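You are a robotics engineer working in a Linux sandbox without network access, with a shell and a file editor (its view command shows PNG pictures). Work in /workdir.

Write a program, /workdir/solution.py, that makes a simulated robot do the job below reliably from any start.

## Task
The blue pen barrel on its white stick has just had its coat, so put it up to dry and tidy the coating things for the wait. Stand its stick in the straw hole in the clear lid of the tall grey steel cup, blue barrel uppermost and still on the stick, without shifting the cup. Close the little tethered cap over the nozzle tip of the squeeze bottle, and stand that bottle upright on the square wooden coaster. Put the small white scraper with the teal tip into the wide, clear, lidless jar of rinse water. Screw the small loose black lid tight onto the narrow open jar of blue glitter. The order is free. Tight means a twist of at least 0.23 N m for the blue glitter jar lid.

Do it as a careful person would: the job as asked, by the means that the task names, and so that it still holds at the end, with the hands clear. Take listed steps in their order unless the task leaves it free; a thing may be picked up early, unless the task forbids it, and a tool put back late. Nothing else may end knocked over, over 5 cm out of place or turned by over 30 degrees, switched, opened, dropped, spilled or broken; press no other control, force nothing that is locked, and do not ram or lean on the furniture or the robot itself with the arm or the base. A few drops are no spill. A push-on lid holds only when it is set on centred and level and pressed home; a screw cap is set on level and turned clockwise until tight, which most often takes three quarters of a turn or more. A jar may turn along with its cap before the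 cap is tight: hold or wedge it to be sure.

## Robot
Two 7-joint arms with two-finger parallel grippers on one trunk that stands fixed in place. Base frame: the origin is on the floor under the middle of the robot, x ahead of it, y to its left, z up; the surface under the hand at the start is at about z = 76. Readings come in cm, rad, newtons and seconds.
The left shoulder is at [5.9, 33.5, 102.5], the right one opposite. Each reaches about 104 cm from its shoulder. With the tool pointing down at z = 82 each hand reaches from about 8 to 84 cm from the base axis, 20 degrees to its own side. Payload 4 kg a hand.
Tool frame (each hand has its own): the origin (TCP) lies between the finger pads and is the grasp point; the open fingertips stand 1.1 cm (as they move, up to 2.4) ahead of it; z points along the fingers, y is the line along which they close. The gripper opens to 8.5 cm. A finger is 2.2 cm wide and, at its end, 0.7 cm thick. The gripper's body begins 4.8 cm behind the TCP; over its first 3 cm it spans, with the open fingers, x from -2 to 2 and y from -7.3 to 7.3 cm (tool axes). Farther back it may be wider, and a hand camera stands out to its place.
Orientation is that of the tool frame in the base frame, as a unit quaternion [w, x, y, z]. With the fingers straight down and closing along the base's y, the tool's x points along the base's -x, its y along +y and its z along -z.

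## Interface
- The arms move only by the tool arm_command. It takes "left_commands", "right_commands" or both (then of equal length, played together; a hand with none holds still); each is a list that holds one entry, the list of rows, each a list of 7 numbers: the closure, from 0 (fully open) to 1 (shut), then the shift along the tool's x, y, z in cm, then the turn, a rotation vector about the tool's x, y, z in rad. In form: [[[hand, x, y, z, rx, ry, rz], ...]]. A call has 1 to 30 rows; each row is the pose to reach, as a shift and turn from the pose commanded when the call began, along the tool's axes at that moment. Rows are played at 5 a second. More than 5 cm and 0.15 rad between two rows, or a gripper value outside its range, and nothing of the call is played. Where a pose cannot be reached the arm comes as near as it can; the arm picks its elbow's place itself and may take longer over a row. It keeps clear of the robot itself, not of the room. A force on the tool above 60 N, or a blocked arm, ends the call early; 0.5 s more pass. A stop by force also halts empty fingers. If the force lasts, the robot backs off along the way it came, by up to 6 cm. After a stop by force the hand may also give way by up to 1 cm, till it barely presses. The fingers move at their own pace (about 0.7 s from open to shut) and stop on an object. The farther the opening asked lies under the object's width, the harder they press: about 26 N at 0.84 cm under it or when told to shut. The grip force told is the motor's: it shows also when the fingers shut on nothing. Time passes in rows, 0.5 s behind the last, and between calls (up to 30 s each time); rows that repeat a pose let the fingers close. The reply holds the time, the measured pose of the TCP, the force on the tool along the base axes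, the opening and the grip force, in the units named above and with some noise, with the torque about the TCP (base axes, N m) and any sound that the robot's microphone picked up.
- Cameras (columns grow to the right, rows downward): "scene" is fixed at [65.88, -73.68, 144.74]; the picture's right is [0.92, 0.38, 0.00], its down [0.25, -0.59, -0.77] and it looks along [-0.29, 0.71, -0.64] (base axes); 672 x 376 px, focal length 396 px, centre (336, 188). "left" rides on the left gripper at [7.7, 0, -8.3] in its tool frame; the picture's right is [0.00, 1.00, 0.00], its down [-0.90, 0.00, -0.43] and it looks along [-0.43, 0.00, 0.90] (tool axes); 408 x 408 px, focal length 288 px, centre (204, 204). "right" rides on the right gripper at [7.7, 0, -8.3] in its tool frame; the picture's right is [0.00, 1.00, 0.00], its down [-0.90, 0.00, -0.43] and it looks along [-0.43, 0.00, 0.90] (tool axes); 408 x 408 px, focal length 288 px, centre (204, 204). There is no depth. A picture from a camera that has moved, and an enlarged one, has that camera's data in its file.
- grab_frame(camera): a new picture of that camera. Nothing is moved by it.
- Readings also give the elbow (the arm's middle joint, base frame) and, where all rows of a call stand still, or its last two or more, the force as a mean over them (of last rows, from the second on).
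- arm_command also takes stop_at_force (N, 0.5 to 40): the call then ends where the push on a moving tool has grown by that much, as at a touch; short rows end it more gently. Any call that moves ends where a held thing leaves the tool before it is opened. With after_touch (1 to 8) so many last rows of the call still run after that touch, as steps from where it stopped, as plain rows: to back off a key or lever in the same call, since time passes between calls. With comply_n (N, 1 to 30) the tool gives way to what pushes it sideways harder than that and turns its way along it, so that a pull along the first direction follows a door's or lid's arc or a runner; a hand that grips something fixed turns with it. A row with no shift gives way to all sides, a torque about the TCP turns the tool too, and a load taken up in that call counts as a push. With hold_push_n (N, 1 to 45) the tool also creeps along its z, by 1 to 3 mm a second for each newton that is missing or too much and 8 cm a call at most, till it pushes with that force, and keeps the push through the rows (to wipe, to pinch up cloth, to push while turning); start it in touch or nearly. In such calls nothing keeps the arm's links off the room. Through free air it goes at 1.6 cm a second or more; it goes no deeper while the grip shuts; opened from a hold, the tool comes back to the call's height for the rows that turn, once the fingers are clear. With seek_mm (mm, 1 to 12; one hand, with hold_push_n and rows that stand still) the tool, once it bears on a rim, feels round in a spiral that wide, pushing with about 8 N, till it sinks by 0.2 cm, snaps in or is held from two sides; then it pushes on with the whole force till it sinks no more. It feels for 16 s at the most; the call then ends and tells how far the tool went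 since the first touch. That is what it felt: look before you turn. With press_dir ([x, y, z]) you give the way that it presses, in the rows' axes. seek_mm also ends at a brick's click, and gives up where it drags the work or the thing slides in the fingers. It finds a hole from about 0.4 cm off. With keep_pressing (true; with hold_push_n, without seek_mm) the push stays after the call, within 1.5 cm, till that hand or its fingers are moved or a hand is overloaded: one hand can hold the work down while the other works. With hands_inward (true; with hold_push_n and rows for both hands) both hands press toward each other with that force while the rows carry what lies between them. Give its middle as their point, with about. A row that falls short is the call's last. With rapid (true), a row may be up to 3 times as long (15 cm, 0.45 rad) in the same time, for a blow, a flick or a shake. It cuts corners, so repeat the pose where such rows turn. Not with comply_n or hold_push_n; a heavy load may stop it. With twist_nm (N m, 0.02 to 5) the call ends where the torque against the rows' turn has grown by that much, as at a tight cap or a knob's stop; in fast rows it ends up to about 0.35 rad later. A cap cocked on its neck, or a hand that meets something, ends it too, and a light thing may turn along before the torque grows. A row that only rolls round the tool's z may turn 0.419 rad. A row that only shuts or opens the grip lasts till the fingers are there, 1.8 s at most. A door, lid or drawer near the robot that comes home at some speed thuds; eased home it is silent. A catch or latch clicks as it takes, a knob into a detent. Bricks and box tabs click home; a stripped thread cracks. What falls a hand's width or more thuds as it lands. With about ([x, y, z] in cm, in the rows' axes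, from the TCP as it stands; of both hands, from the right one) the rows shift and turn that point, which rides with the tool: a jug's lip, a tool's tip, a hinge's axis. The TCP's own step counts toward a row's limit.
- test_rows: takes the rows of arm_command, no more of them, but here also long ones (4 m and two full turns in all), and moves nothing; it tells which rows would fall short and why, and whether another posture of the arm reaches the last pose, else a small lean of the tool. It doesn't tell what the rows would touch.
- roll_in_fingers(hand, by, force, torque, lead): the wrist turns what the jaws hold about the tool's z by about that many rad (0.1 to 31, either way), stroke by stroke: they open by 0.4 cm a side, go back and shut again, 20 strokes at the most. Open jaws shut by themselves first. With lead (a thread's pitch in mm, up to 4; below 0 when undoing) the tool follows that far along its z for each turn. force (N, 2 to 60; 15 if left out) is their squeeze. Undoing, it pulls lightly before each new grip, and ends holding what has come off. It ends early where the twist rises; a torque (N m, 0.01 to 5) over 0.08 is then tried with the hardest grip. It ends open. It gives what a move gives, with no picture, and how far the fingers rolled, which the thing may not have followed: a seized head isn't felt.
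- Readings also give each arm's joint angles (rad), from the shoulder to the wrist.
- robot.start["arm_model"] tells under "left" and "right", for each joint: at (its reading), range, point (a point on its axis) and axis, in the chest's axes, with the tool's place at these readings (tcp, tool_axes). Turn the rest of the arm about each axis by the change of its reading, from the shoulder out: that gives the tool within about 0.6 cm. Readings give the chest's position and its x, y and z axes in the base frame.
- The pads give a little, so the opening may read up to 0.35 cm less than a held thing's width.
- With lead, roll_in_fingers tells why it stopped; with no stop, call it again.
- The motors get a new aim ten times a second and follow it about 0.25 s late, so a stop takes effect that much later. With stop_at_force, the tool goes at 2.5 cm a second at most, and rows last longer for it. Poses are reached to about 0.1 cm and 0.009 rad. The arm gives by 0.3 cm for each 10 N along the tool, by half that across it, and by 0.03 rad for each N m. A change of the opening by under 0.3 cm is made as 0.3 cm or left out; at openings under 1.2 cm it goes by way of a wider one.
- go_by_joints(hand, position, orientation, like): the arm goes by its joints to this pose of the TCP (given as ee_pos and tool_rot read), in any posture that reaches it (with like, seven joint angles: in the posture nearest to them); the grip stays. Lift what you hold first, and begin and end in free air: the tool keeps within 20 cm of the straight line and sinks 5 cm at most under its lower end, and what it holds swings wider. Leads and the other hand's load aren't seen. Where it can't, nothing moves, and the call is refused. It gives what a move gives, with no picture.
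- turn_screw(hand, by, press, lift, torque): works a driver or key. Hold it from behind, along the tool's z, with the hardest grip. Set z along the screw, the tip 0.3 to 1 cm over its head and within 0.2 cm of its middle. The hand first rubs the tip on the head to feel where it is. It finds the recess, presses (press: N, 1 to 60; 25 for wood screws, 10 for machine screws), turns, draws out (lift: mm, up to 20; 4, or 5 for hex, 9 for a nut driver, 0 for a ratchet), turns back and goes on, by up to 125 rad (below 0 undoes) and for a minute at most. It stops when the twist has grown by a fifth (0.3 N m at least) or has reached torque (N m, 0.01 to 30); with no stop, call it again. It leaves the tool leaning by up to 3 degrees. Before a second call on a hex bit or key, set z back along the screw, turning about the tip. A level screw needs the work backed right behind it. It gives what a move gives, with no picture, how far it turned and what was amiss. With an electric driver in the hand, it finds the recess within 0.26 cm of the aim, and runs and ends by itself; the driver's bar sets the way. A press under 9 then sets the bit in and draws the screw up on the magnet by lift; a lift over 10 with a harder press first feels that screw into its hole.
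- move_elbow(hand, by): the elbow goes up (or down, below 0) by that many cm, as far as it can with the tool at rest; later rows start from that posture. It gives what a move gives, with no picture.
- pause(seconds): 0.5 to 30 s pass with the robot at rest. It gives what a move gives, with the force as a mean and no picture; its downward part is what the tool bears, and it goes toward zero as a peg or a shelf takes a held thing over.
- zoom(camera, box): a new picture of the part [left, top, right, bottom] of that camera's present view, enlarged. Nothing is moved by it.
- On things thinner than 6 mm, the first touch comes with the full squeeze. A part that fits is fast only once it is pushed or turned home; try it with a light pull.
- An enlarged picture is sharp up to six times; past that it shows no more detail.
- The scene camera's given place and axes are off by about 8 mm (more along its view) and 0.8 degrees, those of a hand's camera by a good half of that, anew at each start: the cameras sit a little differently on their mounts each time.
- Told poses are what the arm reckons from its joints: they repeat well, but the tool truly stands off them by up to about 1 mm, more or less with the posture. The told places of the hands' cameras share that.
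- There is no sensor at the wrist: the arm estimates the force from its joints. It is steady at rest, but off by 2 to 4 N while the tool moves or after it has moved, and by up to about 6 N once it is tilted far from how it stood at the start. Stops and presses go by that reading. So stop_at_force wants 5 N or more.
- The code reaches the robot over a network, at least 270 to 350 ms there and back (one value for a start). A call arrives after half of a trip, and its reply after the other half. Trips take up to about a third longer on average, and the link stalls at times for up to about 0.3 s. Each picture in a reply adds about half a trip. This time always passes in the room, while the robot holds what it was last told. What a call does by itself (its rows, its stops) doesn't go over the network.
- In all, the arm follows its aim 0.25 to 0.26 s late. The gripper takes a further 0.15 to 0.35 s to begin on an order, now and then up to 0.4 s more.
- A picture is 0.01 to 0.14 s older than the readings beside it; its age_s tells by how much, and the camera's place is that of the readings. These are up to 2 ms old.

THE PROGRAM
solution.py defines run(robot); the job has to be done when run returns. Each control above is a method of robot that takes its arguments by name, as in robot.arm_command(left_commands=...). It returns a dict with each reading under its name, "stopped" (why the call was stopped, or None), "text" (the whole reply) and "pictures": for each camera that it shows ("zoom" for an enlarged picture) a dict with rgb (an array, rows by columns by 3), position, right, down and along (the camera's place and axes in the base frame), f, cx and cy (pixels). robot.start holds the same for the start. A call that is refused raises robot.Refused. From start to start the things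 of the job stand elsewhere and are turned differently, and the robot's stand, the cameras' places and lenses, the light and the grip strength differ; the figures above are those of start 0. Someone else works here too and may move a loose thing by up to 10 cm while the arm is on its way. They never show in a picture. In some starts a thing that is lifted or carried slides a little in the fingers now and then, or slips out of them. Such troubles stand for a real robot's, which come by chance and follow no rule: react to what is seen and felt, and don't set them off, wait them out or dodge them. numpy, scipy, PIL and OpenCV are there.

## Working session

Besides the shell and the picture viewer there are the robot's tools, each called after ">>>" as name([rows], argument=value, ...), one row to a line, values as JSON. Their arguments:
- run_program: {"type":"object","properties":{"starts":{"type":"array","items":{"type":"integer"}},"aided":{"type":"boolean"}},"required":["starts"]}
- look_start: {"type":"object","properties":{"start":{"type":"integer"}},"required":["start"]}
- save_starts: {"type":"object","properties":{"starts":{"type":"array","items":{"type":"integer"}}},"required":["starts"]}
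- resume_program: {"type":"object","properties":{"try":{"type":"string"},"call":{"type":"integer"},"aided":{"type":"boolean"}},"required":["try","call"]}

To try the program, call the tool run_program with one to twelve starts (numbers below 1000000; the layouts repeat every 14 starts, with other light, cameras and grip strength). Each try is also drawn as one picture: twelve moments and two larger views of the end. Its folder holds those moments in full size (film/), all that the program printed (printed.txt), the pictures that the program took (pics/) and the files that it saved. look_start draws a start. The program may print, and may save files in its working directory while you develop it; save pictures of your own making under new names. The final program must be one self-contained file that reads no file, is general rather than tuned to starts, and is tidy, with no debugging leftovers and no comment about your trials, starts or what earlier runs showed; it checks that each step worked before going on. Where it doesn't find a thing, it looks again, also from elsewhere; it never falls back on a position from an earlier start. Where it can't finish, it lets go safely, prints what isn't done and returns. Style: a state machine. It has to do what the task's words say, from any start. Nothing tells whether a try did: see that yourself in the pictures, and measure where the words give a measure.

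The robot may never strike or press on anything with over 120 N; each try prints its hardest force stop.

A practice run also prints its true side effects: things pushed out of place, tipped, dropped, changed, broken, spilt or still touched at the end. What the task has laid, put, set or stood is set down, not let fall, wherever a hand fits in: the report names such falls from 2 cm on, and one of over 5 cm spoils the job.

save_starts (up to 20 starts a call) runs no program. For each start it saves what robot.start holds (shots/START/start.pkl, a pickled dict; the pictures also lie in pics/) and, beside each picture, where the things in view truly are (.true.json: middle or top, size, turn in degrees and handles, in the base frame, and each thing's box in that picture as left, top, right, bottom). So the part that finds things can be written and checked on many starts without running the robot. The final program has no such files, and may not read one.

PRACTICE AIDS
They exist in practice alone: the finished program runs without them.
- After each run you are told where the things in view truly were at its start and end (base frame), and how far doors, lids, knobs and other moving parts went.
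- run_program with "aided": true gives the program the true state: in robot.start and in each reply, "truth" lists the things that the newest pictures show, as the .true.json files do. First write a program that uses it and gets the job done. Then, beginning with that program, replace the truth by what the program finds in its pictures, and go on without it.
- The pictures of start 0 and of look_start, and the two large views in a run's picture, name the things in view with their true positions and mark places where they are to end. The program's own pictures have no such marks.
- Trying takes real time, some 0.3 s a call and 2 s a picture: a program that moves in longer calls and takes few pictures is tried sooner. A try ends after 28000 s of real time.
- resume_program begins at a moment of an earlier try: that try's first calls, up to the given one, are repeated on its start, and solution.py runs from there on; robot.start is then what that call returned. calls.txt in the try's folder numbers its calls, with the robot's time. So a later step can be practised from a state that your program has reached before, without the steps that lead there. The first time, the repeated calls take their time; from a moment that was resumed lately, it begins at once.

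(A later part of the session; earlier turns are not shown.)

```bash
cd /workdir; cat src/a_base.py src/b_arm.py
```

```text
"""Put a coated pen barrel up to dry and tidy the coating things.

Lengths are in cm, angles in rad, places in the base frame. The job is the state machine `Job` at the end.
"""
from collections import Counter
from contextlib import suppress
from dataclasses import dataclass
from functools import partial
from itertools import islice, product

import cv2
import numpy as np
from scipy.optimize import least_squares
from scipy.spatial import cKDTree
from scipy.spatial.transform import Rotation

DEG = np.pi / 180
UP = np.array([0.0, 0.0, 1.0])

# The bench. Beyond its front strip stand things that are none of the job's; the arms pass over them.
TABLE = 76.0
BENCH = (16.0, 88.0, -48.0, 66.0)
BACK_STRIP = (70.0, 100.0, -48.0, 66.0)
OPEN_STRIP = (30.0, 43.0, -27.0, 28.0)
LOADS_FROM_X = 25.0
CLUTTER_FROM_X = 48.0
CLUTTER_TOP = TABLE + 13.0
BACK_LIMIT_X = 83.5
SIDE_LIMIT_Y = 84.0
ROOF = TABLE + 21.5
MOVED_AT_MOST = 12.0

# The things: heights over their feet, and how far from its free end the stick is gripped.
JAR_HEIGHT = 7.5
HOLE_HEIGHT = 17.1
COASTER_HEIGHT = 0.8
STICK_GRIP = 12.7

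# The hand.
FULL_OPEN = 8.5
PAD_HALF_WIDTH = 1.1
WRIST_BACK = 31.0
CAMERA_PLACE = np.array([7.7, 0.0, -8.33])
CAMERA_TILT = 0.4458
CAMERA_F = 287.8
CAMERA_SIZE = 408


class Trouble(Exception):
    """A step did not work out."""


# ---------------------------------------------------------------- geometry

def unit(v):
    v = np.asarray(v, float)
    return v / (np.linalg.norm(v, axis=-1, keepdims=True) + 1e-12)


def ramp(value, zero, one):
    return np.clip((value - zero) / (one - zero), 0, 1)


def dots(*axes):
    """All combinations of the values, as rows."""
    return np.stack(np.meshgrid(*axes), -1).reshape(-1, len(axes)).astype(float)


def heading(angle):
    angle = np.asarray(angle, float)
    return np.stack([np.cos(angle), np.sin(angle), np.zeros_like(angle)], -1)


def bearing(v):
    return float(np.arctan2(v[1], v[0]))


def circle(degrees):
    """Angles all round, so many degrees apart."""
    return np.arange(0, 360, degrees) * DEG


def wrap(angle):
    return (angle + np.pi) % (2 * np.pi) - np.pi


def at_height(place, z):
    return np.array([place[0], place[1], z], float)


def apart(a, b):
    """Level distance between two places."""
    return float(np.hypot(a[0] - b[0], a[1] - b[1]))


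def turn(axis, angle):
    return Rotation.from_rotvec(unit(axis) * angle).as_matrix()


def turn_between(a, b):
    """The shortest turn that takes direction a to direction b."""
    return turn(np.cross(a, b), np.arccos(np.clip(unit(a) @ unit(b), -1, 1)))


def tool_frame(azimuth, pitch, flipped=False):
    """Fingers toward `azimuth` and `pitch` below level, jaws level, camera above (below if flipped)."""
    ahead = heading(azimuth)
    z = ahead * np.cos(pitch) - UP * np.sin(pitch)
    x = (ahead * np.sin(pitch) + UP * np.cos(pitch)) * (-1 if flipped else 1)
    return np.column_stack([x, np.cross(z, x), z])


def fingertip_reach(width):
    """How far the fingertips stand ahead of the TCP at this opening."""
    return np.sqrt(5.7 ** 2 - (width / 2 - 0.55) ** 2) - 3.28


def hand_balls(width):
    """The hand as balls (x, y, z, radius) in the tool frame; the first four are the fingers."""
    tip, half = fingertip_reach(width), width / 2
    knuckle = np.array([0, half + 2.1, tip - 5.2, 1.4])
    crank = np.array([0, 5.0 + 0.1 * width, -6.3 - 0.27 * width, 1.3])
    paired = [(0, half + 0.6, tip - 1.0, 1.0), (0, half + 0.6, tip - 2.9, 1.1), knuckle, crank, (knuckle + crank) / 2,
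              (0, half + 0.3, tip - 5.3, 1.9), (0, half / 2 + 1.0, -6.0, 1.9), (0, 1.9, -8.0, 2.4),
              (5.8, 3.0, -15.2, 2.0)]
    single = [(0, 0, -12.5, 4.2), (0, 0, -16.5, 3.9), (0, 0, -21, 3.9), (0, 0, -26, 4.6), (0, 0, -WRIST_BACK, 5.4),
              (-3.8, 0, -10.2, 2.6), (8.0, 0, -10.0, 2.1), (5.8, 0, -15.2, 2.0)]
    return np.array([np.multiply(ball, (1, side, 1, 1)) for ball in paired for side in (1, -1)] + single)


def rod_balls(a, b, radius):
    count = int(np.linalg.norm(b - a) / 2.5) + 2
    return np.column_stack([np.linspace(a, b, count), np.full(count, radius)])


# ---------------------------------------------------------------- arms

class Chain:
    """Kinematics of one arm, for many postures at a time."""

    def __init__(self, model, chest):
        self.zero = np.array(model["at"])
        self.low, self.high = np.array(model["range"]).T
        self.points = np.vstack([model["point"], model["tcp"]]) + chest
        self.axes = unit(model["axis"])
        self.tool = Rotation.from_matrix(np.array(model["tool_axes"]).T).as_matrix()
        self.skew = np.array([np.cross(np.eye(3), axis) for axis in self.axes])
        span = np.array([1.9, 1.5, 1.5, np.pi, 2.6, np.pi, 0.0])
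        seeds = np.random.default_rng(0).uniform(np.maximum(self.low, -span), np.minimum(self.high, span), (60000, 7))
        _, frames, joints, _ = self.forward(seeds)
        useful = (joints[:, 5, 0] > 0) & (joints[:, 5, 2] > TABLE) & (joints[:, 3, 2] > joints[:, 5, 2] - 10)
        self.seeds, self.seed_frames = seeds[useful], frames[useful]
        self.seed_index = cKDTree(np.hstack([joints[useful, 5], 20 * frames[useful, :, 2]]))

    def forward(self, postures):
        """TCP places, tool frames, joint places and joint axes."""
        change = np.atleast_2d(postures) - self.zero
        count = len(change)
        sin, cos = np.sin(change)[..., None, None], np.cos(change)[..., None, None]
        joints, axes = np.empty((count, 7, 3)), np.empty((count, 7, 3))
        frame, place = np.broadcast_to(np.eye(3), (count, 3, 3)), self.points[0]
        for j, skew in enumerate(self.skew):
            joints[:, j], axes[:, j] = place, frame @ self.axes[j]
            frame = frame @ (np.eye(3) + sin[:, j] * skew + (1 - cos[:, j]) * (skew @ skew))
            place = place + frame @ (self.points[j + 1] - self.points[j])
        return place, frame @ self.tool, joints, axes

    def solve(self, places, frames, postures, rounds=25):
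        """Postures near the given ones that reach the poses, and which of them do."""
        postures = np.array(np.atleast_2d(postures), float)
        for left in range(rounds, -1, -1):
            place, frame, joints, axes = self.forward(postures)
            twist = Rotation.from_matrix(frames @ frame.transpose(0, 2, 1)).as_rotvec()
            error = np.hstack([(places - place) / 30, twist])
            if not left or np.abs(error).max() < 2e-4:
                return postures, np.linalg.norm(error, axis=1) < 2e-3
            effect = np.concatenate([np.cross(axes, place[:, None] - joints) / 30, axes], 2)
            normal = effect.transpose(0, 2, 1) @ effect + 2e-3 * np.eye(6)
            step = (effect @ np.linalg.solve(normal, error[..., None]))[..., 0]
            step *= np.minimum(1, 0.4 / (np.abs(step).max(1, keepdims=True) + 1e-9))
            postures = np.clip(postures + step, self.low + 0.04, self.high - 0.04)

    def guesses(self, places, frames, count):
        """`count` rough elbow-up postures for each pose."""
        keys = np.hstack([places - WRIST_BACK * frames[:, :, 2], 20 * frames[:, :, 2]])
        nearest = self.seed_index.query(keys, count)[1].ravel()
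        postures, have = self.seeds[nearest], self.seed_frames[nearest]
        wanted = np.repeat(frames[:, :, 0], count, 0)
        roll = np.arctan2((wanted * have[:, :, 1]).sum(1), (wanted * have[:, :, 0]).sum(1))
        postures[:, 6] = roll * np.sign(self.axes[6] @ self.tool[:, 2])
        return postures

    def travel(self, start, postures):
        """The length of the TCP's path from a posture to each of the others."""
        stations = np.linspace(start, postures, 5)
        places = self.forward(stations.reshape(-1, 7))[0].reshape(5, -1, 3)
        return np.linalg.norm(np.diff(places, axis=0), axis=2).sum(0)

    def slack(self, postures):
        """How far the tightest joint is from its end; a stretched elbow counts as an end."""
        room = np.minimum(postures - self.low, self.high - postures)
        return np.minimum(room.min(-1), (postures[..., 3] - 0.2) / 2)


@dataclass
class Plan:
    """Poses for an arm to pass, a posture for each, and what that costs."""
    arm: "Arm"
    poses: list
    postures: np.ndarray
    cost: float


def cheapest(plans, what):
    if not plans:
        raise Trouble(f"no way to {what}")
    return min(plans, key=lambda plan: plan.cost)


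class Arm:
    """One arm with its hand: readings, collision-checked planning and moves."""

    def __init__(self, rig, side):
        self.rig, self.side = rig, side
        self.sign = 1 if side == "left" else -1
        self.chain = Chain(rig.robot.start["arm_model"][side], np.array(rig.readings["chest position"]))
        self.closure = 0.0
        self.held = None
        self.way_out = []
        self.other = None
        self.parking = np.array([30.0, 50.0 * self.sign, TABLE + 36])
        upright = tool_frame(np.pi, 90 * DEG)[None]
        self.parked_posture = self.chain.solve(self.parking, upright, self.posture)[0]

    def reading(self, name):
        return np.array(self.rig.readings[f"{self.side}_{name}"], float)

    @property
    def place(self):
        return self.reading("ee_pos")

    @property
    def frame(self):
        return Rotation.from_quat(np.roll(self.reading("tool_rot"), -1)).as_matrix()

    @property
    def posture(self):
        return self.reading("joint angles")

    @property
    def width(self):
        return float(self.reading("gripper_width"))

    @property
    def grips(self):
        """Whether the fingers still press on the held thing."""
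        return bool(self.held) and abs(self.width - self.held.width) < 0.4 and self.reading("finger_force") > 3

    @property
    def shoulder(self):
        return self.chain.points[1]

    def to_tool(self, places):
        return (np.asarray(places) - self.place) @ self.frame

    def to_base(self, places):
        return np.asarray(places) @ self.frame.T + self.place

    # Planning

    def balls(self, postures, width=None, load=None):
        """Middles and radii of the balls of hand, load and links, and how far behind the TCP each is."""
        place, frame, joints, _ = self.chain.forward(postures)
        if load is None:
            load = self.held.balls if self.held else np.zeros((0, 4))
        hand = hand_balls(np.clip(self.width if width is None else width, 0, FULL_OPEN))
        carried = np.vstack([hand, load])
        upper = np.linspace(joints[:, 1], joints[:, 3], 7, axis=1)[:, 2:]
        fore = np.linspace(joints[:, 3], joints[:, 5], 6, axis=1)[:, 1:-1]
        middles = np.concatenate([place[:, None] + carried[:, :3] @ frame.transpose(0, 2, 1), upper, fore], 1)
        radii = np.concatenate([carried[:, 3], np.full(5, 6.5), np.full(4, 5.2)])
        behind = np.concatenate([-hand[:, 2], np.zeros(len(load)), np.full(9, np.inf)])
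        behind[:4] = 0
        return middles, radii, behind

    def clearance(self, postures, width=None, load=None, touching=(), other=None):
        """Least free distance in each posture. Fingers and load may meet the bench and the things in `touching`."""
        middles, radii, behind = self.balls(postures, width, load)
        x, y, z = np.moveaxis(middles, -1, 0)
        gap = np.where(behind > 0, np.minimum(z - TABLE + 0.5, self.rig.back_limit - x), np.inf)
        gap = np.minimum(gap, np.where(behind > 19, np.maximum(z - CLUTTER_TOP, CLUTTER_FROM_X - x), np.inf))
        gap = np.minimum(gap, SIDE_LIMIT_Y - np.abs(y))
        from_own_foot = np.linalg.norm((middles - self.shoulder).clip((-np.inf, -np.inf, 0)), axis=2)
        gap = np.minimum(gap, np.where(np.isfinite(behind), from_own_foot - 10, np.inf))
        for name, cx, cy, radius, top in self.rig.obstacles(self):
            out, over = np.hypot(x - cx, y - cy) - radius, z - top
            distance = np.where((out > 0) & (over > 0), np.hypot(out, over), np.maximum(out, over))
            if name in touching:
                distance = np.where(behind > 0, distance + 1.0, np.inf)
            gap = np.minimum(gap, distance)
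        others, their_radii, _ = self.other.balls(self.other.posture) if other is None else other
        for middle, radius in zip(others.reshape(-1, 3), np.tile(their_radii, len(others))):
            gap = np.minimum(gap, np.sqrt((x - middle[0]) ** 2 + (y - middle[1]) ** 2 + (z - middle[2]) ** 2) - radius)
        return (gap - radii).min(1)

    def rate(self, options, costs=0.0, margin=0.5, start=None, tries=6, **scene):
        """Cost and postures of each option, a list of poses to be passed in straight lines; inf where it can't be."""
        places = np.array([[pose[0] for pose in option] for option in options])
        frames = np.array([[pose[1] for pose in option] for option in options])
        start = self.posture if start is None else start
        owner = np.repeat(np.arange(len(options)), tries)
        track = self.chain.guesses(places[:, 0], frames[:, 0], tries)[:, None]
        track[::tries] = start
        room = np.full(len(owner), np.inf)
        best_cost, best_track = np.full(len(options), np.inf), np.zeros((*places.shape[:2], 7))
        for k in range(places.shape[1]):
            postures, good = self.chain.solve(places[owner, k], frames[owner, k], track[:, -1])
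            good &= self.chain.slack(postures) > 0.08
            if k:
                good &= np.abs(postures - track[:, -1]).max(1) < 1.7
            if good.any():
                room[good] = np.minimum(room[good], self.clearance(postures[good], **scene))
            good &= room > margin
            if not good.any():
                return best_cost, best_track
            owner, room, track = owner[good], room[good], np.concatenate([track, postures[:, None]], 1)[good]
        track = track[:, 1:]
        cost = (np.broadcast_to(costs, len(options))[owner]
                + 0.5 * np.maximum(0, 3.5 - room) + 3 * np.maximum(0, 1.2 - room)
                + 8 * np.maximum(0, 0.35 - self.chain.slack(track).min(1))
                + 3 * np.maximum(0, 0.35 - np.abs(track[..., 5]).min(1))
                + 0.3 * np.abs(track[:, 0, 2]) + 0.25 * np.abs(track[:, 0] - start).max(1)
                + 0.02 * self.chain.travel(start, track[:, 0]))
        for i in np.argsort(-cost):
            best_cost[owner[i]], best_track[owner[i]] = cost[i], track[i]
        return best_cost, best_track

    def plans(self, options, costs=0.0, **rules):
        """The plans for all options that can be done, cheapest first."""
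        cost, tracks = self.rate(options, costs, **rules)
        return [Plan(self, options[i], tracks[i], cost[i]) for i in np.argsort(cost) if np.isfinite(cost[i])]

    def leg_is_clear(self, a, b, need_a, need_b):
        """Whether the joint-wise straight way is free; near its ends it need be no freer than they are."""
        postures = np.linspace(a, b, int(np.abs(b - a).max() / 0.04) + 3)
        place = self.chain.forward(postures)[0]
        from_a, from_b = (np.linalg.norm(place - end, axis=1, keepdims=True) for end in (place[0], place[-1]))
        need = np.minimum(3.0, np.minimum(need_a + (from_a / 12) ** 2, need_b + (from_b / 12) ** 2))
        return bool((self.flying_room(postures) > need).all())

    def flying_room(self, postures):
        """For each posture: clearance, height over the clutter, and how far a load is inside the bench's edge."""
        middles, radii, behind = self.balls(postures)
        inside = middles[:, behind == 0, 0].mean(1) - (LOADS_FROM_X if self.held else -np.inf)
        return np.column_stack([self.clearance(postures), (middles[..., 2] - radii).min(1) - CLUTTER_TOP, inside])

    def route(self, goal):
        """Postures that lead clear of everything to the goal; none if no way is found."""
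        start = self.posture
        need_start, need_goal = np.minimum(3.0, self.flying_room(np.array([start, goal])) - 0.4)
        if self.leg_is_clear(start, goal, need_start, need_goal):
            return [goal]
        rng = np.random.default_rng(1)
        share = rng.uniform(0, 1, (600, 1))
        vias = start + share * (goal - start) + rng.normal(size=(600, 7)) * rng.uniform(0.05, 0.6, (600, 1))
        places, frames, _, _ = self.chain.forward([start, goal])
        overhead = [self.chain.solve(places + up * UP, frames, [start, goal])[0] for up in (7, 12, 18)]
        vias = np.clip(np.vstack([vias, *overhead]), self.chain.low + 0.15, self.chain.high - 0.15)
        vias = vias[self.flying_room(vias).min(1) > 4]
        detours = sum(np.linalg.norm(vias - end, axis=1) + 0.04 * self.chain.travel(end, vias) for end in (start, goal))
        vias = vias[np.argsort(detours)[:150]]
        outward, inward = [], []
        for via in vias:
            leaves, arrives = self.leg_is_clear(start, via, need_start, 3), self.leg_is_clear(via, goal, 3, need_goal)
            if leaves and arrives:
                return [via, goal]
            outward += [via] * leaves
            inward += [via] * arrives
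        for first in outward[:12]:
            for second in inward[:12]:
                if self.leg_is_clear(first, second, 3, 3):
                    return [first, second, goal]
        return []

    # Moving

    def fly(self, goal):
        """Go through free air to a posture; whether there was a way."""
        route = self.route(goal)
        for posture in route:
            before = self.posture
            if not self.fly_leg(posture):
                self.fly_leg(before)
                return False
            if np.linalg.norm(self.reading("wrist_force")) > 18:
                self.fly_leg(before)
                raise Trouble(f"the {self.side} arm met something on its way")
        return bool(route)

    def begin(self, plans, what):
        """Go to the start of the first of the plans to which there is a way, and return that plan."""
        for plan in plans[:6]:
            if self.fly(plan.postures[0]):
                return plan
        raise Trouble(f"no way for the {self.side} arm to {what}")

    def fly_leg(self, goal, splits=3):
        """Go joint-wise straight, in halves where the robot would not take that way whole; whether it went."""
        start = self.posture
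        if np.abs(goal - start).max() < 0.004:
            return True
        places, frames, _, _ = self.chain.forward(np.linspace(start, goal, 15))
        bulge = np.linalg.norm(places - np.linspace(places[0], places[-1], 15), axis=1).max()
        sag = min(places[0, 2], places[-1, 2]) - places[:, 2].min()
        if not splits or (bulge < 15 and sag < 3.5):
            with suppress(self.rig.robot.Refused):
                reply = self.rig.call("go_by_joints", hand=self.side, position=places[-1].tolist(), like=goal.tolist(),
                                      orientation=np.roll(Rotation.from_matrix(frames[-1]).as_quat(), 1).tolist())
                if reply["stopped"]:
                    raise Trouble(f"the {self.side} arm was stopped: {reply['stopped']}")
                return True
        return splits > 0 and self.fly_leg((start + goal) / 2, splits - 1) and self.fly_leg(goal, splits - 1)

    def play(self, rows, **options):
        rows = [[float(value) for value in row] for row in rows]
        return self.rig.call("arm_command", **{f"{self.side}_commands": [rows]}, **options)

    def follow(self, poses, step=3.0, swing=0.12, rest=0, **options):
        """Pass through the poses in straight lines; returns the last reply."""
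        path, (place, frame) = [], (self.place, self.frame)
        for next_place, next_frame in poses:
            twist = Rotation.from_matrix(next_frame @ frame.T).as_rotvec()
            count = int(np.ceil(max(1, np.linalg.norm(next_place - place) / step, np.linalg.norm(twist) / swing)))
            path += [(place + (next_place - place) * share, Rotation.from_rotvec(twist * share).as_matrix() @ frame)
                     for share in np.arange(1, count + 1) / count]
            place, frame = path[-1]
        path += path[-1:] * rest
        origin, axes = self.place, self.frame
        for first in range(0, len(path), 30):
            part = path[first:first + 30]
            reply = self.play([[self.closure, *((p - origin) @ axes), *Rotation.from_matrix(axes.T @ f).as_rotvec()]
                               for p, f in part], **options)
            if reply["stopped"]:
                break
            origin, axes = part[-1]
        return reply

    def move(self, place, frame=None, **options):
        """A straight move through free air."""
        reply = self.follow([(place, self.frame if frame is None else frame)], **options)
        if reply["stopped"] or np.linalg.norm(self.place - place) > 1.0:
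            raise Trouble(f"the {self.side} hand fell short: {reply['stopped'] or 'out of reach'}")

    def ease(self, *poses, step=0.5):
        """Pass slowly through poses close to things, where nothing should resist."""
        reply = self.follow(poses, step=step, stop_at_force=12)
        if reply["stopped"] or np.linalg.norm(self.place - poses[-1][0]) > 1.0:
            raise Trouble(f"the {self.side} hand did not get through: {reply['stopped'] or 'out of reach'}")

    def lower(self, z, step=0.2):
        """Go slowly down to a height at most; whether a touch ended it."""
        return bool(self.follow([(at_height(self.place, z), self.frame)], step=step, stop_at_force=5.5)["stopped"])

    def jaws(self, width, rows=1):
        """Set the opening, by degrees if there are several rows."""
        closures = np.linspace(1 - self.width / FULL_OPEN, 1 - width / FULL_OPEN, rows + 1)[1:].clip(0, 1)
        self.closure = closures[-1]
        self.play([[closure, 0, 0, 0, 0, 0, 0] for closure in closures])

    def let_go(self, by):
        """Open gently by so many cm."""
        self.jaws(self.width + by, rows=6)
        self.held = None

    def back_out(self):
        """Leave a tight place by the way noted on going in."""
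        poses, self.way_out = self.way_out, []
        if poses:
            self.follow(poses, step=1.0)

    def park(self, ask_for_room=True):
        """Wait high up at the arm's own side; the other arm goes first if it is in the way."""
        if np.linalg.norm(self.place - self.parking) < 3:
            return
        options = [[(self.parking, tool_frame(azimuth, pitch * DEG))] for azimuth in circle(30) for pitch in (90, 70)]
        if not any(self.fly(plan.postures[0]) for plan in self.plans(options)[:1]):
            if ask_for_room and not self.other.way_out:
                self.other.park(ask_for_room=False)
            self.begin(self.plans(options), "park")
```

```bash
cd /workdir; cat src/c_cam.py src/d_see.py
```

```text
# ---------------------------------------------------------------- cameras

def edge_field(rgb):
    """Cosine and sine of twice the gradient's angle: about 1 long on any clear edge, 0 on plain ground."""
    gx, gy = (cv2.Scharr(rgb, cv2.CV_32F, *order, scale=1 / 32) for order in ((1, 0), (0, 1)))
    xx, xy, yy = (cv2.GaussianBlur((a * b).sum(2), (0, 0), 0.9) for a, b in ((gx, gx), (gx, gy), (gy, gy)))
    power = xx + yy
    floor = cv2.GaussianBlur(power, (0, 0), 2.5) + 2 * np.percentile(power, 35) + 0.05
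    return 1.5 * np.dstack([xx - yy, 2 * xy]) / (power + floor)[..., None]


def colour_map(rgb, name):
    """From 0 to 1, how well each pixel of a white-balanced picture has the named colour."""
    r, g, b = np.moveaxis(rgb / (rgb.sum(2, keepdims=True) + 30), 2, 0)
    if name == "teal":
        return ramp(g - r, 0.06, 0.15) * ramp(b - g, 0.07, 0.04) * ramp(b - g, -0.06, -0.03)
    if name == "blue":
        return ramp(g - r, 0.027, 0.06) * ramp(b - g, 0.0, 0.025) * ramp(b - 2 * g + r, 0.06, 0.03)
    if name == "wood":
        return ramp(r - g, 0.005, 0.02) * ramp(g - b, 0.03, 0.055)
    if name == "cream":
        return ramp(g - b, 0.006, 0.02) * ramp(r - g, 0.03, 0.018)
    light = rgb.mean(2)
    if name == "gleam":
        return ramp(cv2.morphologyEx(light, cv2.MORPH_TOPHAT, np.ones((5, 5))) / (light + 20), 0.05, 0.15)
    return ramp(light / np.percentile(light, 10), 1.7, 2.6)


class Lens:
    """What is learned about one camera: its mounting error (a shift and a turn) and its colour cast."""

    def __init__(self, name, rgb):
        self.name, self.mount, self.pairs = name, np.zeros(6), 0
        pixels = np.reshape(rgb, (-1, 3)) + 1.0
        pixels = pixels[pixels.max(1) < 252]
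        bright = pixels[pixels.sum(1) >= np.percentile(pixels.sum(1), 88)]
        self.cast = np.median(bright / bright.mean(1, keepdims=True), 0).astype(np.float32)

    def calibrate(self, pictures):
        """Take the mounting error from these pictures if they show it better than any before."""
        mount, pairs = fit_mount(pictures)
        if pairs > self.pairs:
            self.mount, self.pairs = mount[:6], pairs
        for picture in pictures:
            picture.remount(self.mount)


class Picture:
    """A picture with its camera's corrected pose."""

    def __init__(self, data, lens, robot_balls):
        self.data, self.lens, self.robot_balls = data, lens, robot_balls
        self.rgb = np.ascontiguousarray(data["rgb"], np.uint8)
        self.grey = cv2.cvtColor(self.rgb, cv2.COLOR_RGB2GRAY).astype(np.float32)
        self.f, self.centre = data["f"], np.array([data["cx"], data["cy"]]) - 0.5
        self.remount(lens.mount)

    def remount(self, mount):
        told = np.column_stack([self.data["right"], self.data["down"], self.data["along"]])
        self.place = np.array(self.data["position"]) + told @ mount[:3]
        self.axes = told @ Rotation.from_rotvec(mount[3:6]).as_matrix()
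        self.cache = {}

    def project(self, places):
        local = (np.asarray(places) - self.place) @ self.axes
        return self.centre + self.f * local[..., :2] / np.maximum(local[..., 2:], 1e-3)

    def rays(self, pixels):
        flat = (np.asarray(pixels) - self.centre) / self.f
        return flat @ self.axes[:, :2].T + self.axes[:, 2]

    def on_level(self, pixels, z):
        rays = self.rays(pixels)
        return self.place + rays * (z - self.place[2]) / np.minimum(rays[..., 2:], -1e-3)

    def scale(self, places):
        """Pixels to the cm at these places."""
        return self.f / np.maximum(1.0, (np.asarray(places) - self.place) @ self.axes[:, 2])

    def sample(self, layer, pixels, outside=0.0):
        pixels = np.clip(pixels, -1e4, 1e4).astype(np.float32)
        grid = pixels.reshape(-1, pixels.shape[-2] if pixels.ndim > 2 else 1, 2)
        values = np.concatenate([cv2.remap(layer, grid[i:i + 30000], None, cv2.INTER_LINEAR, borderValue=[outside] * 4)
                                 for i in range(0, len(grid), 30000)])
        return values.reshape(pixels.shape[:-1] + layer.shape[2:])

    @property
    def free(self):
        """1 where the robot does not hide the room, else 0."""
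        if "free" not in self.cache:
            rows, columns = self.grey.shape
            rays = unit(self.rays(np.stack(np.meshgrid(np.arange(1, columns, 3), np.arange(1, rows, 3)), -1)))
            offsets = self.robot_balls[:, :3] - self.place
            distance, radii = np.linalg.norm(offsets, axis=1), self.robot_balls[:, 3] + 0.3
            outside = distance > radii + 1.5
            hidden = (rays @ offsets[outside].T > np.sqrt(distance[outside] ** 2 - radii[outside] ** 2)).any(-1)
            self.cache["free"] = cv2.resize((~hidden).astype(np.float32), (columns, rows))
        return self.cache["free"]

    def sees(self, places):
        return self.sample(self.free, self.project(places)) > 0.9

    def layer(self, name, blur=0.0):
        """The edge field or a colour's map, blurred by about so many pixels."""
        if name not in self.cache:
            smooth = cv2.GaussianBlur(self.rgb / self.lens.cast, (0, 0), 0.9)
            self.cache[name] = edge_field(smooth) if name == "edges" else colour_map(smooth, name)
        return cv2.GaussianBlur(self.cache[name], (0, 0), float(blur)) if blur > 0.6 else self.cache[name]

    def drift(self, later, pixel, reach=10):
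        """By how many pixels the detail round a pixel has moved in a later picture; inf if it is out of reach."""
        def detail(picture, width, height):
            layer = cv2.GaussianBlur(picture.grey, (0, 0), 1.2) - cv2.GaussianBlur(picture.grey, (0, 0), 8)
            return cv2.getRectSubPix(layer, (width, height), tuple(map(float, pixel)))

        patch, window = detail(self, 110, 56), detail(later, 110 + 2 * reach, 56 + 2 * reach)
        _, best, _, corner = cv2.minMaxLoc(cv2.matchTemplate(window, patch, cv2.TM_CCOEFF_NORMED))
        return apart(corner, (reach, reach)) if best > 0.7 else np.inf

    def specks(self):
        """Pixels of small, lone, bright dots on a dark ground."""
        if "specks" not in self.cache:
            ground = cv2.medianBlur(self.grey.astype(np.uint8), 9)
            lift = cv2.GaussianBlur(self.grey - ground, (0, 0), 0.9)
            fence = np.pad(np.zeros((7, 7), np.uint8), 2, constant_values=1)
            peaks = ((lift == cv2.dilate(lift, np.ones((5, 5)))) & (lift > max(2, 9 * np.median(np.abs(lift))))
                     & (lift > 2 * cv2.dilate(np.abs(lift), fence)) & (ground < 140) & (self.free > 0.5))
            v, u = np.add(np.nonzero(peaks[5:-5, 5:-5]), 5)

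            def vertex(before, after):
                return 0.5 * (before - after) / (before + after - 2 * lift[v, u] - 1e-6)
            self.cache["specks"] = np.column_stack([u + vertex(lift[v, u - 1], lift[v, u + 1]),
                                                    v + vertex(lift[v - 1, u], lift[v + 1, u])])
        return self.cache["specks"]


def fit_mount(pictures):
    """The mounting error that makes the specks on the bench coincide in all pictures, and the count of pairs."""
    specks = [picture.specks() for picture in pictures]

    def on_bench(guess):
        for picture in pictures:
            picture.remount(guess)
        return [picture.on_level(pixels, TABLE + guess[6])[:, :2] for picture, pixels in zip(pictures, specks)]

    def misfit(guess):
        spots = on_bench(guess)
        prior = guess / (1, 1, 1, 0.02, 0.02, 0.02, 0.3)
        return np.concatenate([(spots[i][a] - spots[j][b]).ravel() / 0.04 for i, j, a, b in pairs] + [prior])

    mount, pairs = np.zeros(7), []
    for search, agree in ((3.5, 0.35), (0.6, 0.25), (0.2, 0.2)):
        spots, pairs = on_bench(mount), []
        for i in range(len(pictures)):
            for j in range(i):
                offsets = spots[i][:, None] - spots[j][None]
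                a, b = np.nonzero(np.linalg.norm(offsets, axis=2) < search)
                votes = np.linalg.norm(offsets[a, b][:, None] - offsets[a, b][None], axis=2) < agree
                if len(a) and votes.sum(1).max() >= 6 + len(a) / 50:
                    winners = votes[votes.sum(1).argmax()]
                    pairs.append((i, j, a[winners], b[winners]))
        mount = least_squares(misfit, mount, loss="soft_l1").x
    return mount, sum(len(pair[2]) for pair in pairs)


def view_pose(target, azimuth, dip, distance, flipped=False):
    """The tool pose whose camera sees the target clear of the fingers, along `azimuth` and `dip` below level."""
    lead = CAMERA_TILT - 0.2
    frame = tool_frame(azimuth, dip + (lead if flipped else -lead), flipped)
    sight = frame @ [-np.sin(lead), 0, np.cos(lead)]
    return np.asarray(target) - distance * sight - frame @ CAMERA_PLACE, frame


class Rig:
    """The robot: its latest readings, its arms and cameras, and the upright things that it must keep clear of."""

    def __init__(self, robot):
        self.robot, self.readings = robot, robot.start
        self.left, self.right = self.arms = Arm(self, "left"), Arm(self, "right")
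        self.left.other, self.right.other = self.right, self.left
        self.lenses = {camera: Lens(camera, data["rgb"]) for camera, data in robot.start["pictures"].items()}
        self.standing, self.back_limit = {}, BACK_LIMIT_X
        self.first = {camera: self.picture(data, camera) for camera, data in robot.start["pictures"].items()}

    def call(self, control, **arguments):
        reply = getattr(self.robot, control)(**arguments)
        if "left_ee_pos" in reply:
            self.readings = reply
        return reply

    def obstacles(self, arm):
        """Upright cylinders (name, x, y, radius, top)."""
        x, y, z = arm.other.shoulder
        return ([(name, *cylinder) for name, cylinders in self.standing.items() for cylinder in cylinders]
                + [("trunk", -5.5, 0.0, 3.0, np.inf), ("other arm's foot", x, y, 6.0, z + 10)])

    def plans(self, options, costs, count, **rules):
        """So many of the cheapest plans of each arm, made as if the other were parked."""
        return [plan for arm in self.arms
                for plan in arm.plans(options, costs, other=arm.other.balls(arm.other.parked_posture), **rules)[:count]]

    def picture(self, data, camera):
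        balls = [arm.balls(arm.posture, load=np.zeros((0, 4))) for arm in self.arms]
        return Picture(data, self.lenses[camera], np.vstack([np.column_stack([b[0][0], b[1]]) for b in balls]))

    def grab(self, arm):
        return self.picture(self.call("grab_frame", camera=arm.side)["pictures"][arm.side], arm.side)

    def zoom(self, arm, target, radius):
        """An enlarged picture of what lies within `radius` of the target, by a hand's camera."""
        mount = self.lenses[arm.side].mount
        sin, cos = np.sin(CAMERA_TILT), np.cos(CAMERA_TILT)
        local = (arm.to_tool(target) - CAMERA_PLACE) @ [[0, -cos, -sin], [1, 0, 0], [0, -sin, cos]] - mount[:3]
        local = local @ Rotation.from_rotvec(mount[3:6]).as_matrix()
        scale = CAMERA_F / max(local[2], 1.0)
        half = int(np.clip(radius * scale, CAMERA_SIZE / 12, CAMERA_SIZE / 2))
        if half > 0.45 * CAMERA_SIZE:
            return self.grab(arm)
        u, v = (int(value) for value in np.clip(CAMERA_SIZE / 2 + scale * local[:2], half, CAMERA_SIZE - half))
        reply = self.call("zoom", camera=arm.side, box=[u - half, v - half, u + half, v + half])
        return self.picture(reply["pictures"]["zoom"], arm.side)

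    def look(self, arm, target, azimuth, dip, distance, radius=np.inf, leeway=20, unlike=()):
        """A list with a picture from about the wished view, and `unlike` earlier ones; empty if out of reach."""
        changes = dots(np.arange(-leeway, leeway + 1, 10) * DEG, np.arange(-20, 21, 10) * DEG, (0, 6, 14))
        views = changes + (azimuth, dip, distance)
        sights = heading(views[:, 0]) * np.cos(views[:, 1:2]) - UP * np.sin(views[:, 1:2])
        costs = np.abs(changes) @ (40 / leeway, 4, 0.1) + 6 * self.hidden(arm, target, target - sights * views[:, 2:])
        for picture in unlike:
            costs += 3 * ramp(np.abs(sights @ unit(target - picture.place)), 0.7, 1)
        plans = arm.plans([[view_pose(target, *view)] for view in views], costs, margin=3.0, tries=4)
        plans = [plan for plan in plans[:60] if arm.flying_room(plan.postures).min() > 3]
        return [self.zoom(arm, target, radius)] if any(arm.fly(plan.postures[0]) for plan in plans[:24:4]) else []

    def hidden(self, arm, target, eyes):
        """From 0 to 1 for each eye, how much the other arm or some other standing thing is in its line of sight."""
        lines = np.linspace(target, eyes, 14, axis=1)[:, 2:]
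        middles, radii, _ = arm.other.balls(arm.other.posture, load=np.zeros((0, 4)))
        gap = (np.linalg.norm(lines[:, :, None] - middles, axis=3) - radii).min(2)
        for _, x, y, radius, top in self.obstacles(arm):
            if apart(target, (x, y)) > radius:
                beside = np.linalg.norm(lines[..., :2] - (x, y), axis=2) - radius
                gap = np.minimum(gap, np.maximum(beside, lines[..., 2] - top))
        return ramp(gap.min(1), 3.5, 0)


# ---------------------------------------------------------------- finding things

NEAR, FAR = 1, -1


def ring(radius, z, count=24, half=0):
    """Edge bits (place, tangent, sideways offset in the picture, half that shows) of a level circle."""
    angles = np.arange(count) * 2 * np.pi / count
    return np.column_stack([radius * heading(angles) + z * UP, heading(angles + np.pi / 2),
                            np.tile((0, half), (count, 1))])


def line(corners, spacing, half=0):
    """Edge bits along a chain of corners."""
    bits = []
    for a, b in zip(np.array(corners[:-1], float), np.array(corners[1:], float)):
        count = max(1, round(np.linalg.norm(b - a) / spacing))
        bits += [(*(a + (b - a) * (i + 0.5) / count), *unit(b - a), 0, half) for i in range(count)]
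    return np.array(bits)


def flanks(a, b, radii, spacing):
    """Edge bits of both sides of a round rod, as they show from any view."""
    bits = line([a, b], spacing)
    bits[:, 6] = np.linspace(*np.broadcast_to(radii, 2), len(bits))
    return np.vstack([bits, bits * (1, 1, 1, 1, 1, 1, -1, 1)])


def level(corners, z):
    return [(x, y, z) for x, y in corners]


@dataclass
class Sighting:
    """Where a shape was seen, and how well."""
    shape: "Shape"
    place: np.ndarray
    frame: np.ndarray
    score: float

    @property
    def azimuth(self):
        return bearing(self.frame[:, 0])

    @property
    def sure(self):
        return self.score > self.shape.sure

    def point(self, *local):
        return self.place + self.frame @ local


class Shape:
    """A thing's look in its own frame: edge bits, and patches (colour, weight, places) that have or lack a colour."""

    def __init__(self, edges, patches=(), sure=0.4):
        self.edges, self.patches, self.sure = np.vstack(edges), patches, sure

    def shifted(self, by):
        return Shape([self.edges + (*by, 0, 0, 0, 0, 0)], [(*patch[:2], patch[2] + by) for patch in self.patches],
                     self.sure)

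    def match(self, pictures, places, frames, blur):
        """The score of each pose, with edges and colours blurred by so many cm."""
        groups = [self.edges[:, :3]] + [patch[2] for patch in self.patches]
        spots = [(places[:, None] + group @ frames.transpose(0, 2, 1)).astype(np.float32) for group in groups]
        ahead = spots[0] + (0.1 * self.edges[:, 3:6] @ frames.transpose(0, 2, 1)).astype(np.float32)
        facing = (np.cross(self.edges[:, 3:6], UP) * self.edges[:, 7:] @ frames.transpose(0, 2, 1)).astype(np.float32)
        middles = spots[0].mean(1)
        sums, seen = np.zeros((2, len(groups), len(places)))
        for picture in pictures:
            shown = picture.sees(spots[0][:, ::len(self.edges) // 6]).any(1)
            if not shown.any():
                continue
            softness = blur * np.median(picture.scale(middles[shown]))
            for k, group in enumerate(spots):
                pixels = picture.project(group[shown])
                weights = picture.sample(picture.free, pixels)
                if k:
                    values = picture.sample(picture.layer(self.patches[k - 1][0], softness), pixels)
                else:
                    tx, ty = np.moveaxis(unit(picture.project(ahead[shown]) - pixels), -1, 0)
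                    pixels += np.stack([ty, -tx], -1) * (self.edges[:, 6] * picture.scale(group[shown]))[..., None]
                    field = picture.sample(picture.layer("edges", softness), pixels)
                    values = field[..., 0] * (ty * ty - tx * tx) - 2 * field[..., 1] * tx * ty
                    weights *= 1 + np.sign(((picture.place - group[shown]) * facing[shown]).sum(2))
                sums[k, shown] += (values * weights).mean(1)
                seen[k, shown] += weights.mean(1)
        return np.array([1.0] + [patch[1] for patch in self.patches]) @ (sums / (seen + 0.15 * np.sqrt(len(pictures))))

    def fit(self, pictures, posing, guesses, steps, blur):
        """The best sighting that ever finer steps lead to from the guesses; `posing` turns guesses into poses."""
        rng = np.random.default_rng(0)
        steps, keep = np.array(steps, float), 64
        while True:
            scores = np.concatenate([self.match(pictures, *posing(guesses[i:i + 3000]), blur)
                                     for i in range(0, len(guesses), 3000)])
            guesses = guesses[np.argsort(-scores)[:keep]]
            if blur < 0.012:
                places, frames = posing(guesses[:1])
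                return Sighting(self, places[0], frames[0], float(scores.max()))
            jitter = rng.uniform(-0.8, 0.8, (len(guesses), 5 * len(steps), len(steps))) * steps
            guesses = np.vstack([guesses, *(guesses[:, None] + jitter)])
            steps, blur, keep = 0.62 * steps, 0.62 * blur, max(4, keep // 2)


def lying_at(z):
    """The posing of guesses (x, y, azimuth) at a height."""
    return lambda guesses: (guesses * (1, 1, 0) + z * UP, Rotation.from_rotvec(guesses * UP).as_matrix())


def best_of(sightings):
    """The clearest of the sightings that are sure, or None."""
    return max((seen for seen in sightings if seen.sure), key=lambda seen: seen.score, default=None)


@dataclass(eq=False)
class Thing:
    """A thing on the bench.

    shapes: its ways to look. lift: its origin's height. body: (radius, height) of the cylinders to keep clear of.
    mark: for a thing that is not round, (colour, size, place along x) of the spot by which it is first noticed.
    rod: (one end, other end, radius) of the room that it takes when carried. region: where it may be.
    """
    name: str
    shapes: list
    lift: float = 0.0
    body: tuple = ()
    mark: tuple = None
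    rod: tuple = None
    region: tuple = BENCH

    @property
    def height(self):
        return max((height for _, height in self.body), default=0.0)

    def find(self, pictures, near=None, within=0.0, floor=TABLE):
        """Its sighting within a distance of a place, or anywhere on the bench; None if it is not clearly seen."""
        return best_of(self.search(shape, pictures, near, within, floor + self.lift) for shape in self.shapes)

    def refind(self, pictures, last):
        """Its sighting if it still shows as it was last seen, and no better elsewhere; else None."""
        span, swing, z = np.arange(-3, 4) * 0.2, 2 * DEG if self.mark else 0.0, last.place[2]
        guesses = dots(last.place[0] + span, last.place[1] + span, last.azimuth + np.unique(np.arange(-2, 3) * swing))
        here = last.shape.fit(pictures, lying_at(z), guesses, (0.2, 0.2, swing), 0.14)
        elsewhere = self.search(last.shape, pictures, last.place, MOVED_AT_MOST, z)
        return here if here.score > max(0.6 * last.shape.sure, elsewhere.sure * (elsewhere.score - 0.04)) else None

    def search(self, shape, pictures, near, within, z):
        step = 0.6
        if near is None:
            spots = dots(np.arange(*self.region[:2], step), np.arange(*self.region[2:], step), z)
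        else:
            step = min(step, within / 6)
            span = np.arange(-within, within + step, step)
            spots = dots(near[0] + span, near[1] + span, z)
        guesses, swing = (self.turned_guesses(pictures, spots), 5 * DEG) if self.mark else (spots * (1, 1, 0), 0.0)
        return shape.fit(pictures, lying_at(z), guesses, (step, step, swing), 0.7 * step)

    def balls(self, place, frame):
        return rod_balls(place + frame @ self.rod[0], place + frame @ self.rod[1], self.rod[2])

    def turned_guesses(self, pictures, spots):
        colour, size, offset = self.mark
        sums, seen = np.zeros((2, len(spots)))
        for picture in pictures:
            shown = picture.sees(spots)
            if shown.any():
                blur = size * np.median(picture.scale(spots[shown]))
                standing_out = picture.layer(colour, blur) - picture.layer(colour, 2.5 * blur)
                sums += shown * picture.sample(standing_out, picture.project(spots))
                seen += shown
        likely = spots[np.argsort(-sums / (seen + 0.5))[:120]]
        return np.vstack([(likely - offset * heading(azimuth)) * (1, 1, 0) + azimuth * UP for azimuth in circle(6)])


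def scraper_shape(edges, blade, spine):
    """A teal blade on a pale handle; unlike the pen's barrel, it has no colour elsewhere."""
    beyond = dots(np.arange(6.5, 9), 0, 0.3)
    return Shape(edges, [("teal", 0.4, blade), ("pale", 0.2, spine), ("teal", -0.4, spine),
                         ("blue", -0.5, spine), ("blue", -0.3, beyond)], sure=0.8)


def flat_scraper(side):
    handle = np.array([(-5.4, -0.7), (-5.2, -1.05), (1.05, -1.2), (4.05, -0.85), (4.45, -0.35), (4.1, 0.65),
                       (3.05, 1.25),
                       (-4.65, 1.05), (-5.1, 0.65), (-5.4, -0.7)]) * (1, side)
    tip = np.array([(3.35, 1.15), (3.35, 2.0), (5.45, 2.2), (4.6, -0.5)]) * (1, side)
    return scraper_shape([line(level(handle, 0.1), 0.7), line(level(tip, 0.1), 0.5)],
                         dots((3.9, 4.3, 4.7), (1.3 * side, 1.7 * side), 0.1), dots(np.arange(-4.5, 3), 0, 0.4))


def scraper_on_edge(slope, blade_height):
    """It rests on its straight edge or, sloping, on the corner of its blade."""
    def sloping(corners, z):
        return np.array([(x, y, z + slope * (x + 5)) for x, y in corners])

    outline = ((-5.2, -0.42), (4.0, -0.42), (4.0, 0.42), (-5.2, 0.42), (-5.2, -0.42))
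    return scraper_shape([line(sloping(outline, 1.6), 0.6, FAR), line(sloping(outline, -0.3), 0.6, NEAR)],
                         dots((4.7, 4.9), 0, (blade_height - 0.3, blade_height + 0.3)),
                         sloping(dots(np.arange(-4.5, 3), 0), 0.7))


def square(half, z):
    return level([(half, half), (-half, half), (-half, -half), (half, -half), (half, half)], z)


GLITTER = ("blue", 0.3, dots((-0.7, 0.7), (-0.7, 0.7), (1.0, 2.0)))
OPEN_JAR = Shape([ring(2.0, JAR_HEIGHT), ring(2.05, 0.2, 12)], [GLITTER], sure=0.5)
LIDDED_JAR = Shape([ring(2.32, JAR_HEIGHT + 0.3, half=FAR), ring(2.35, JAR_HEIGHT - 0.8, half=NEAR),
                    ring(2.05, 0.2, 16, NEAR),
                    flanks(UP, 6 * UP, 2.03, 1.2)], [GLITTER], sure=0.45)
STAND = Thing("phone stand", [Shape([ring(8.0, 0.6, 30), flanks(8 * UP, 17 * UP, 1.35, 1.0)],
                                    [("pale", -0.4, ring(6.0, 1.2, 10)[:, :3])], sure=0.3)],
              body=((5.0, 52.0),), region=BACK_STRIP)
CUP = Thing("cup", [Shape([ring(4.8, 18.0), ring(4.15, 18.0), ring(0.87, HOLE_HEIGHT, 12)], sure=0.35)],
            body=((5.3, 18.0),))
WATER_JAR = Thing("water jar", [Shape([ring(3.6, 9.0, 32), ring(3.65, 0.1, 16)], sure=0.35)], body=((3.7, 9.0),))
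GLITTER_JAR = Thing("glitter jar", [OPEN_JAR, LIDDED_JAR], body=((2.3, 7.8),), rod=(1.5 * UP, 6 * UP, 1.8))
BOTTLE = Thing("bottle", [Shape([ring(2.1, 16.5, 10), ring(3.03, 13.9, 12), ring(2.9, 11.1, 14), ring(3.05, 0.4, 8),
                                 flanks(UP, 13 * UP, 3.05, 1.2), flanks(15.3 * UP, 16.3 * UP, 2.15, 0.5),
                                 flanks(17.7 * UP, 19.9 * UP, (0.45, 0.3), 0.6)],
                                [("cream", 0.25, dots((-1.2, 1.2), (-1.2, 1.2), (2.5, 5.5, 8.5))),
                                 ("cream", -0.25, ring(8.0, 8.0, 12)[:, :3])], sure=0.35)],
               body=((3.2, 15.0), (2.3, 17.3), (1.3, 20.6)), rod=(3 * UP, 16 * UP, 3.2))
LID = Thing("black lid", [Shape([ring(2.32, 1.12, 36, FAR), ring(2.25, 1.15, 16, NEAR), ring(2.35, 0.05, 36, NEAR)],
                                [("pale", -0.2, ring(1.4, 1.2, 8)[:, :3]), ("blue", -0.4, ring(1.0, 1.2, 6)[:, :3]),
                                 ("gleam", -0.6, ring(2.3, 0.6, 24)[:, :3])], sure=0.3)],
            body=((2.4, 1.2),), rod=(UP, 1.2 * UP, 2.3))
COASTER = Thing("coaster", [Shape([line(square(5.0, 0.85), 1.0)],
                                  [("wood", 0.5, line(square(4.0, 0.9), 2.0)[:, :3]),
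                                   ("wood", -0.5, line(square(6.5, 0.1), 3.0)[:, :3])], sure=0.55)],
                mark=("wood", 2.5, 0.0))
FLAT_SCRAPERS = [flat_scraper(1), flat_scraper(-1)]
SCRAPER = Thing("scraper", FLAT_SCRAPERS + [scraper_on_edge(0.1, 0.6), scraper_on_edge(0.0, 2.0)], lift=0.5,
                mark=("teal", 0.7, 4.4),
                rod=((-4.5, 0, 0), (4.3, 0, 0), 1.8))
PEN = Thing("pen", [Shape([flanks((0, 0, 0), (15.5, 0, 0), 0.35, 0.8), flanks((15.5, 0, 0), (29.5, 0, 0), 0.53, 1.0)],
                          [("blue", 0.6, dots([*np.arange(15.7, 22.4, 0.4), *np.arange(26.5, 29.4, 0.4)], 0, 0)),
                           ("blue", -0.4, dots([*np.arange(12.9, 15.4, 0.4), *np.arange(29.7, 32, 0.4)], 0, 0))],
                          sure=0.62)
                    .shifted((-STICK_GRIP, 0, 0))],
            lift=0.68, mark=("blue", 0.4, 19 - STICK_GRIP), rod=((-STICK_GRIP, 0, 0), (29.5 - STICK_GRIP, 0, 0), 1.0))

# The bottle's top from near, and the tip cap with its strap as they stand when shut, seen from their hinge.
NOZZLE = Thing("nozzle", [Shape([ring(0.19, 19.95, 12), ring(2.15, 16.5, 20), ring(3.0, 13.7, 20),
                                 flanks(17.7 * UP, 19.8 * UP, (0.46, 0.3), 0.25),
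                                 flanks(15.4 * UP, 16.3 * UP, 2.17, 0.3)], sure=0.17)])
HINGE = np.array([0.85, 0.0, 17.3])
STRAP = np.array([(1.15, 0.07, 17.7), (1.33, 0.07, 19.1), (1.1, 0.07, 20.1), (0.45, 0.07, 20.5)])
TIP_CAP = Shape([flanks(19.05 * UP, 20.15 * UP, 0.46, 0.14), ring(0.46, 19.02, 10), ring(0.38, 20.27, 10),
                 line(STRAP, 0.35),
                 line(STRAP * (1, -1, 1), 0.35), flanks((0.63, 0, 17.7), (0.75, 0, 19.0), 0.07, 0.3)],
                sure=0.2).shifted(-HINGE)


def find_tip_cap(pictures, bottle):
    """The sighting of the bottle's tip cap, or None."""
    def posing(guesses):
        turned = Rotation.from_rotvec(guesses[:, :1] * UP)
        opened = Rotation.from_rotvec(guesses[:, 1:] * (0, 1, 0))
        return bottle.place + turned.apply(HINGE), (turned * opened).as_matrix()

    guesses = dots(circle(4), np.arange(0, 101, 4) * DEG)
    return best_of([TIP_CAP.fit(pictures, posing, guesses, (4 * DEG, 4 * DEG), 0.07)])
```

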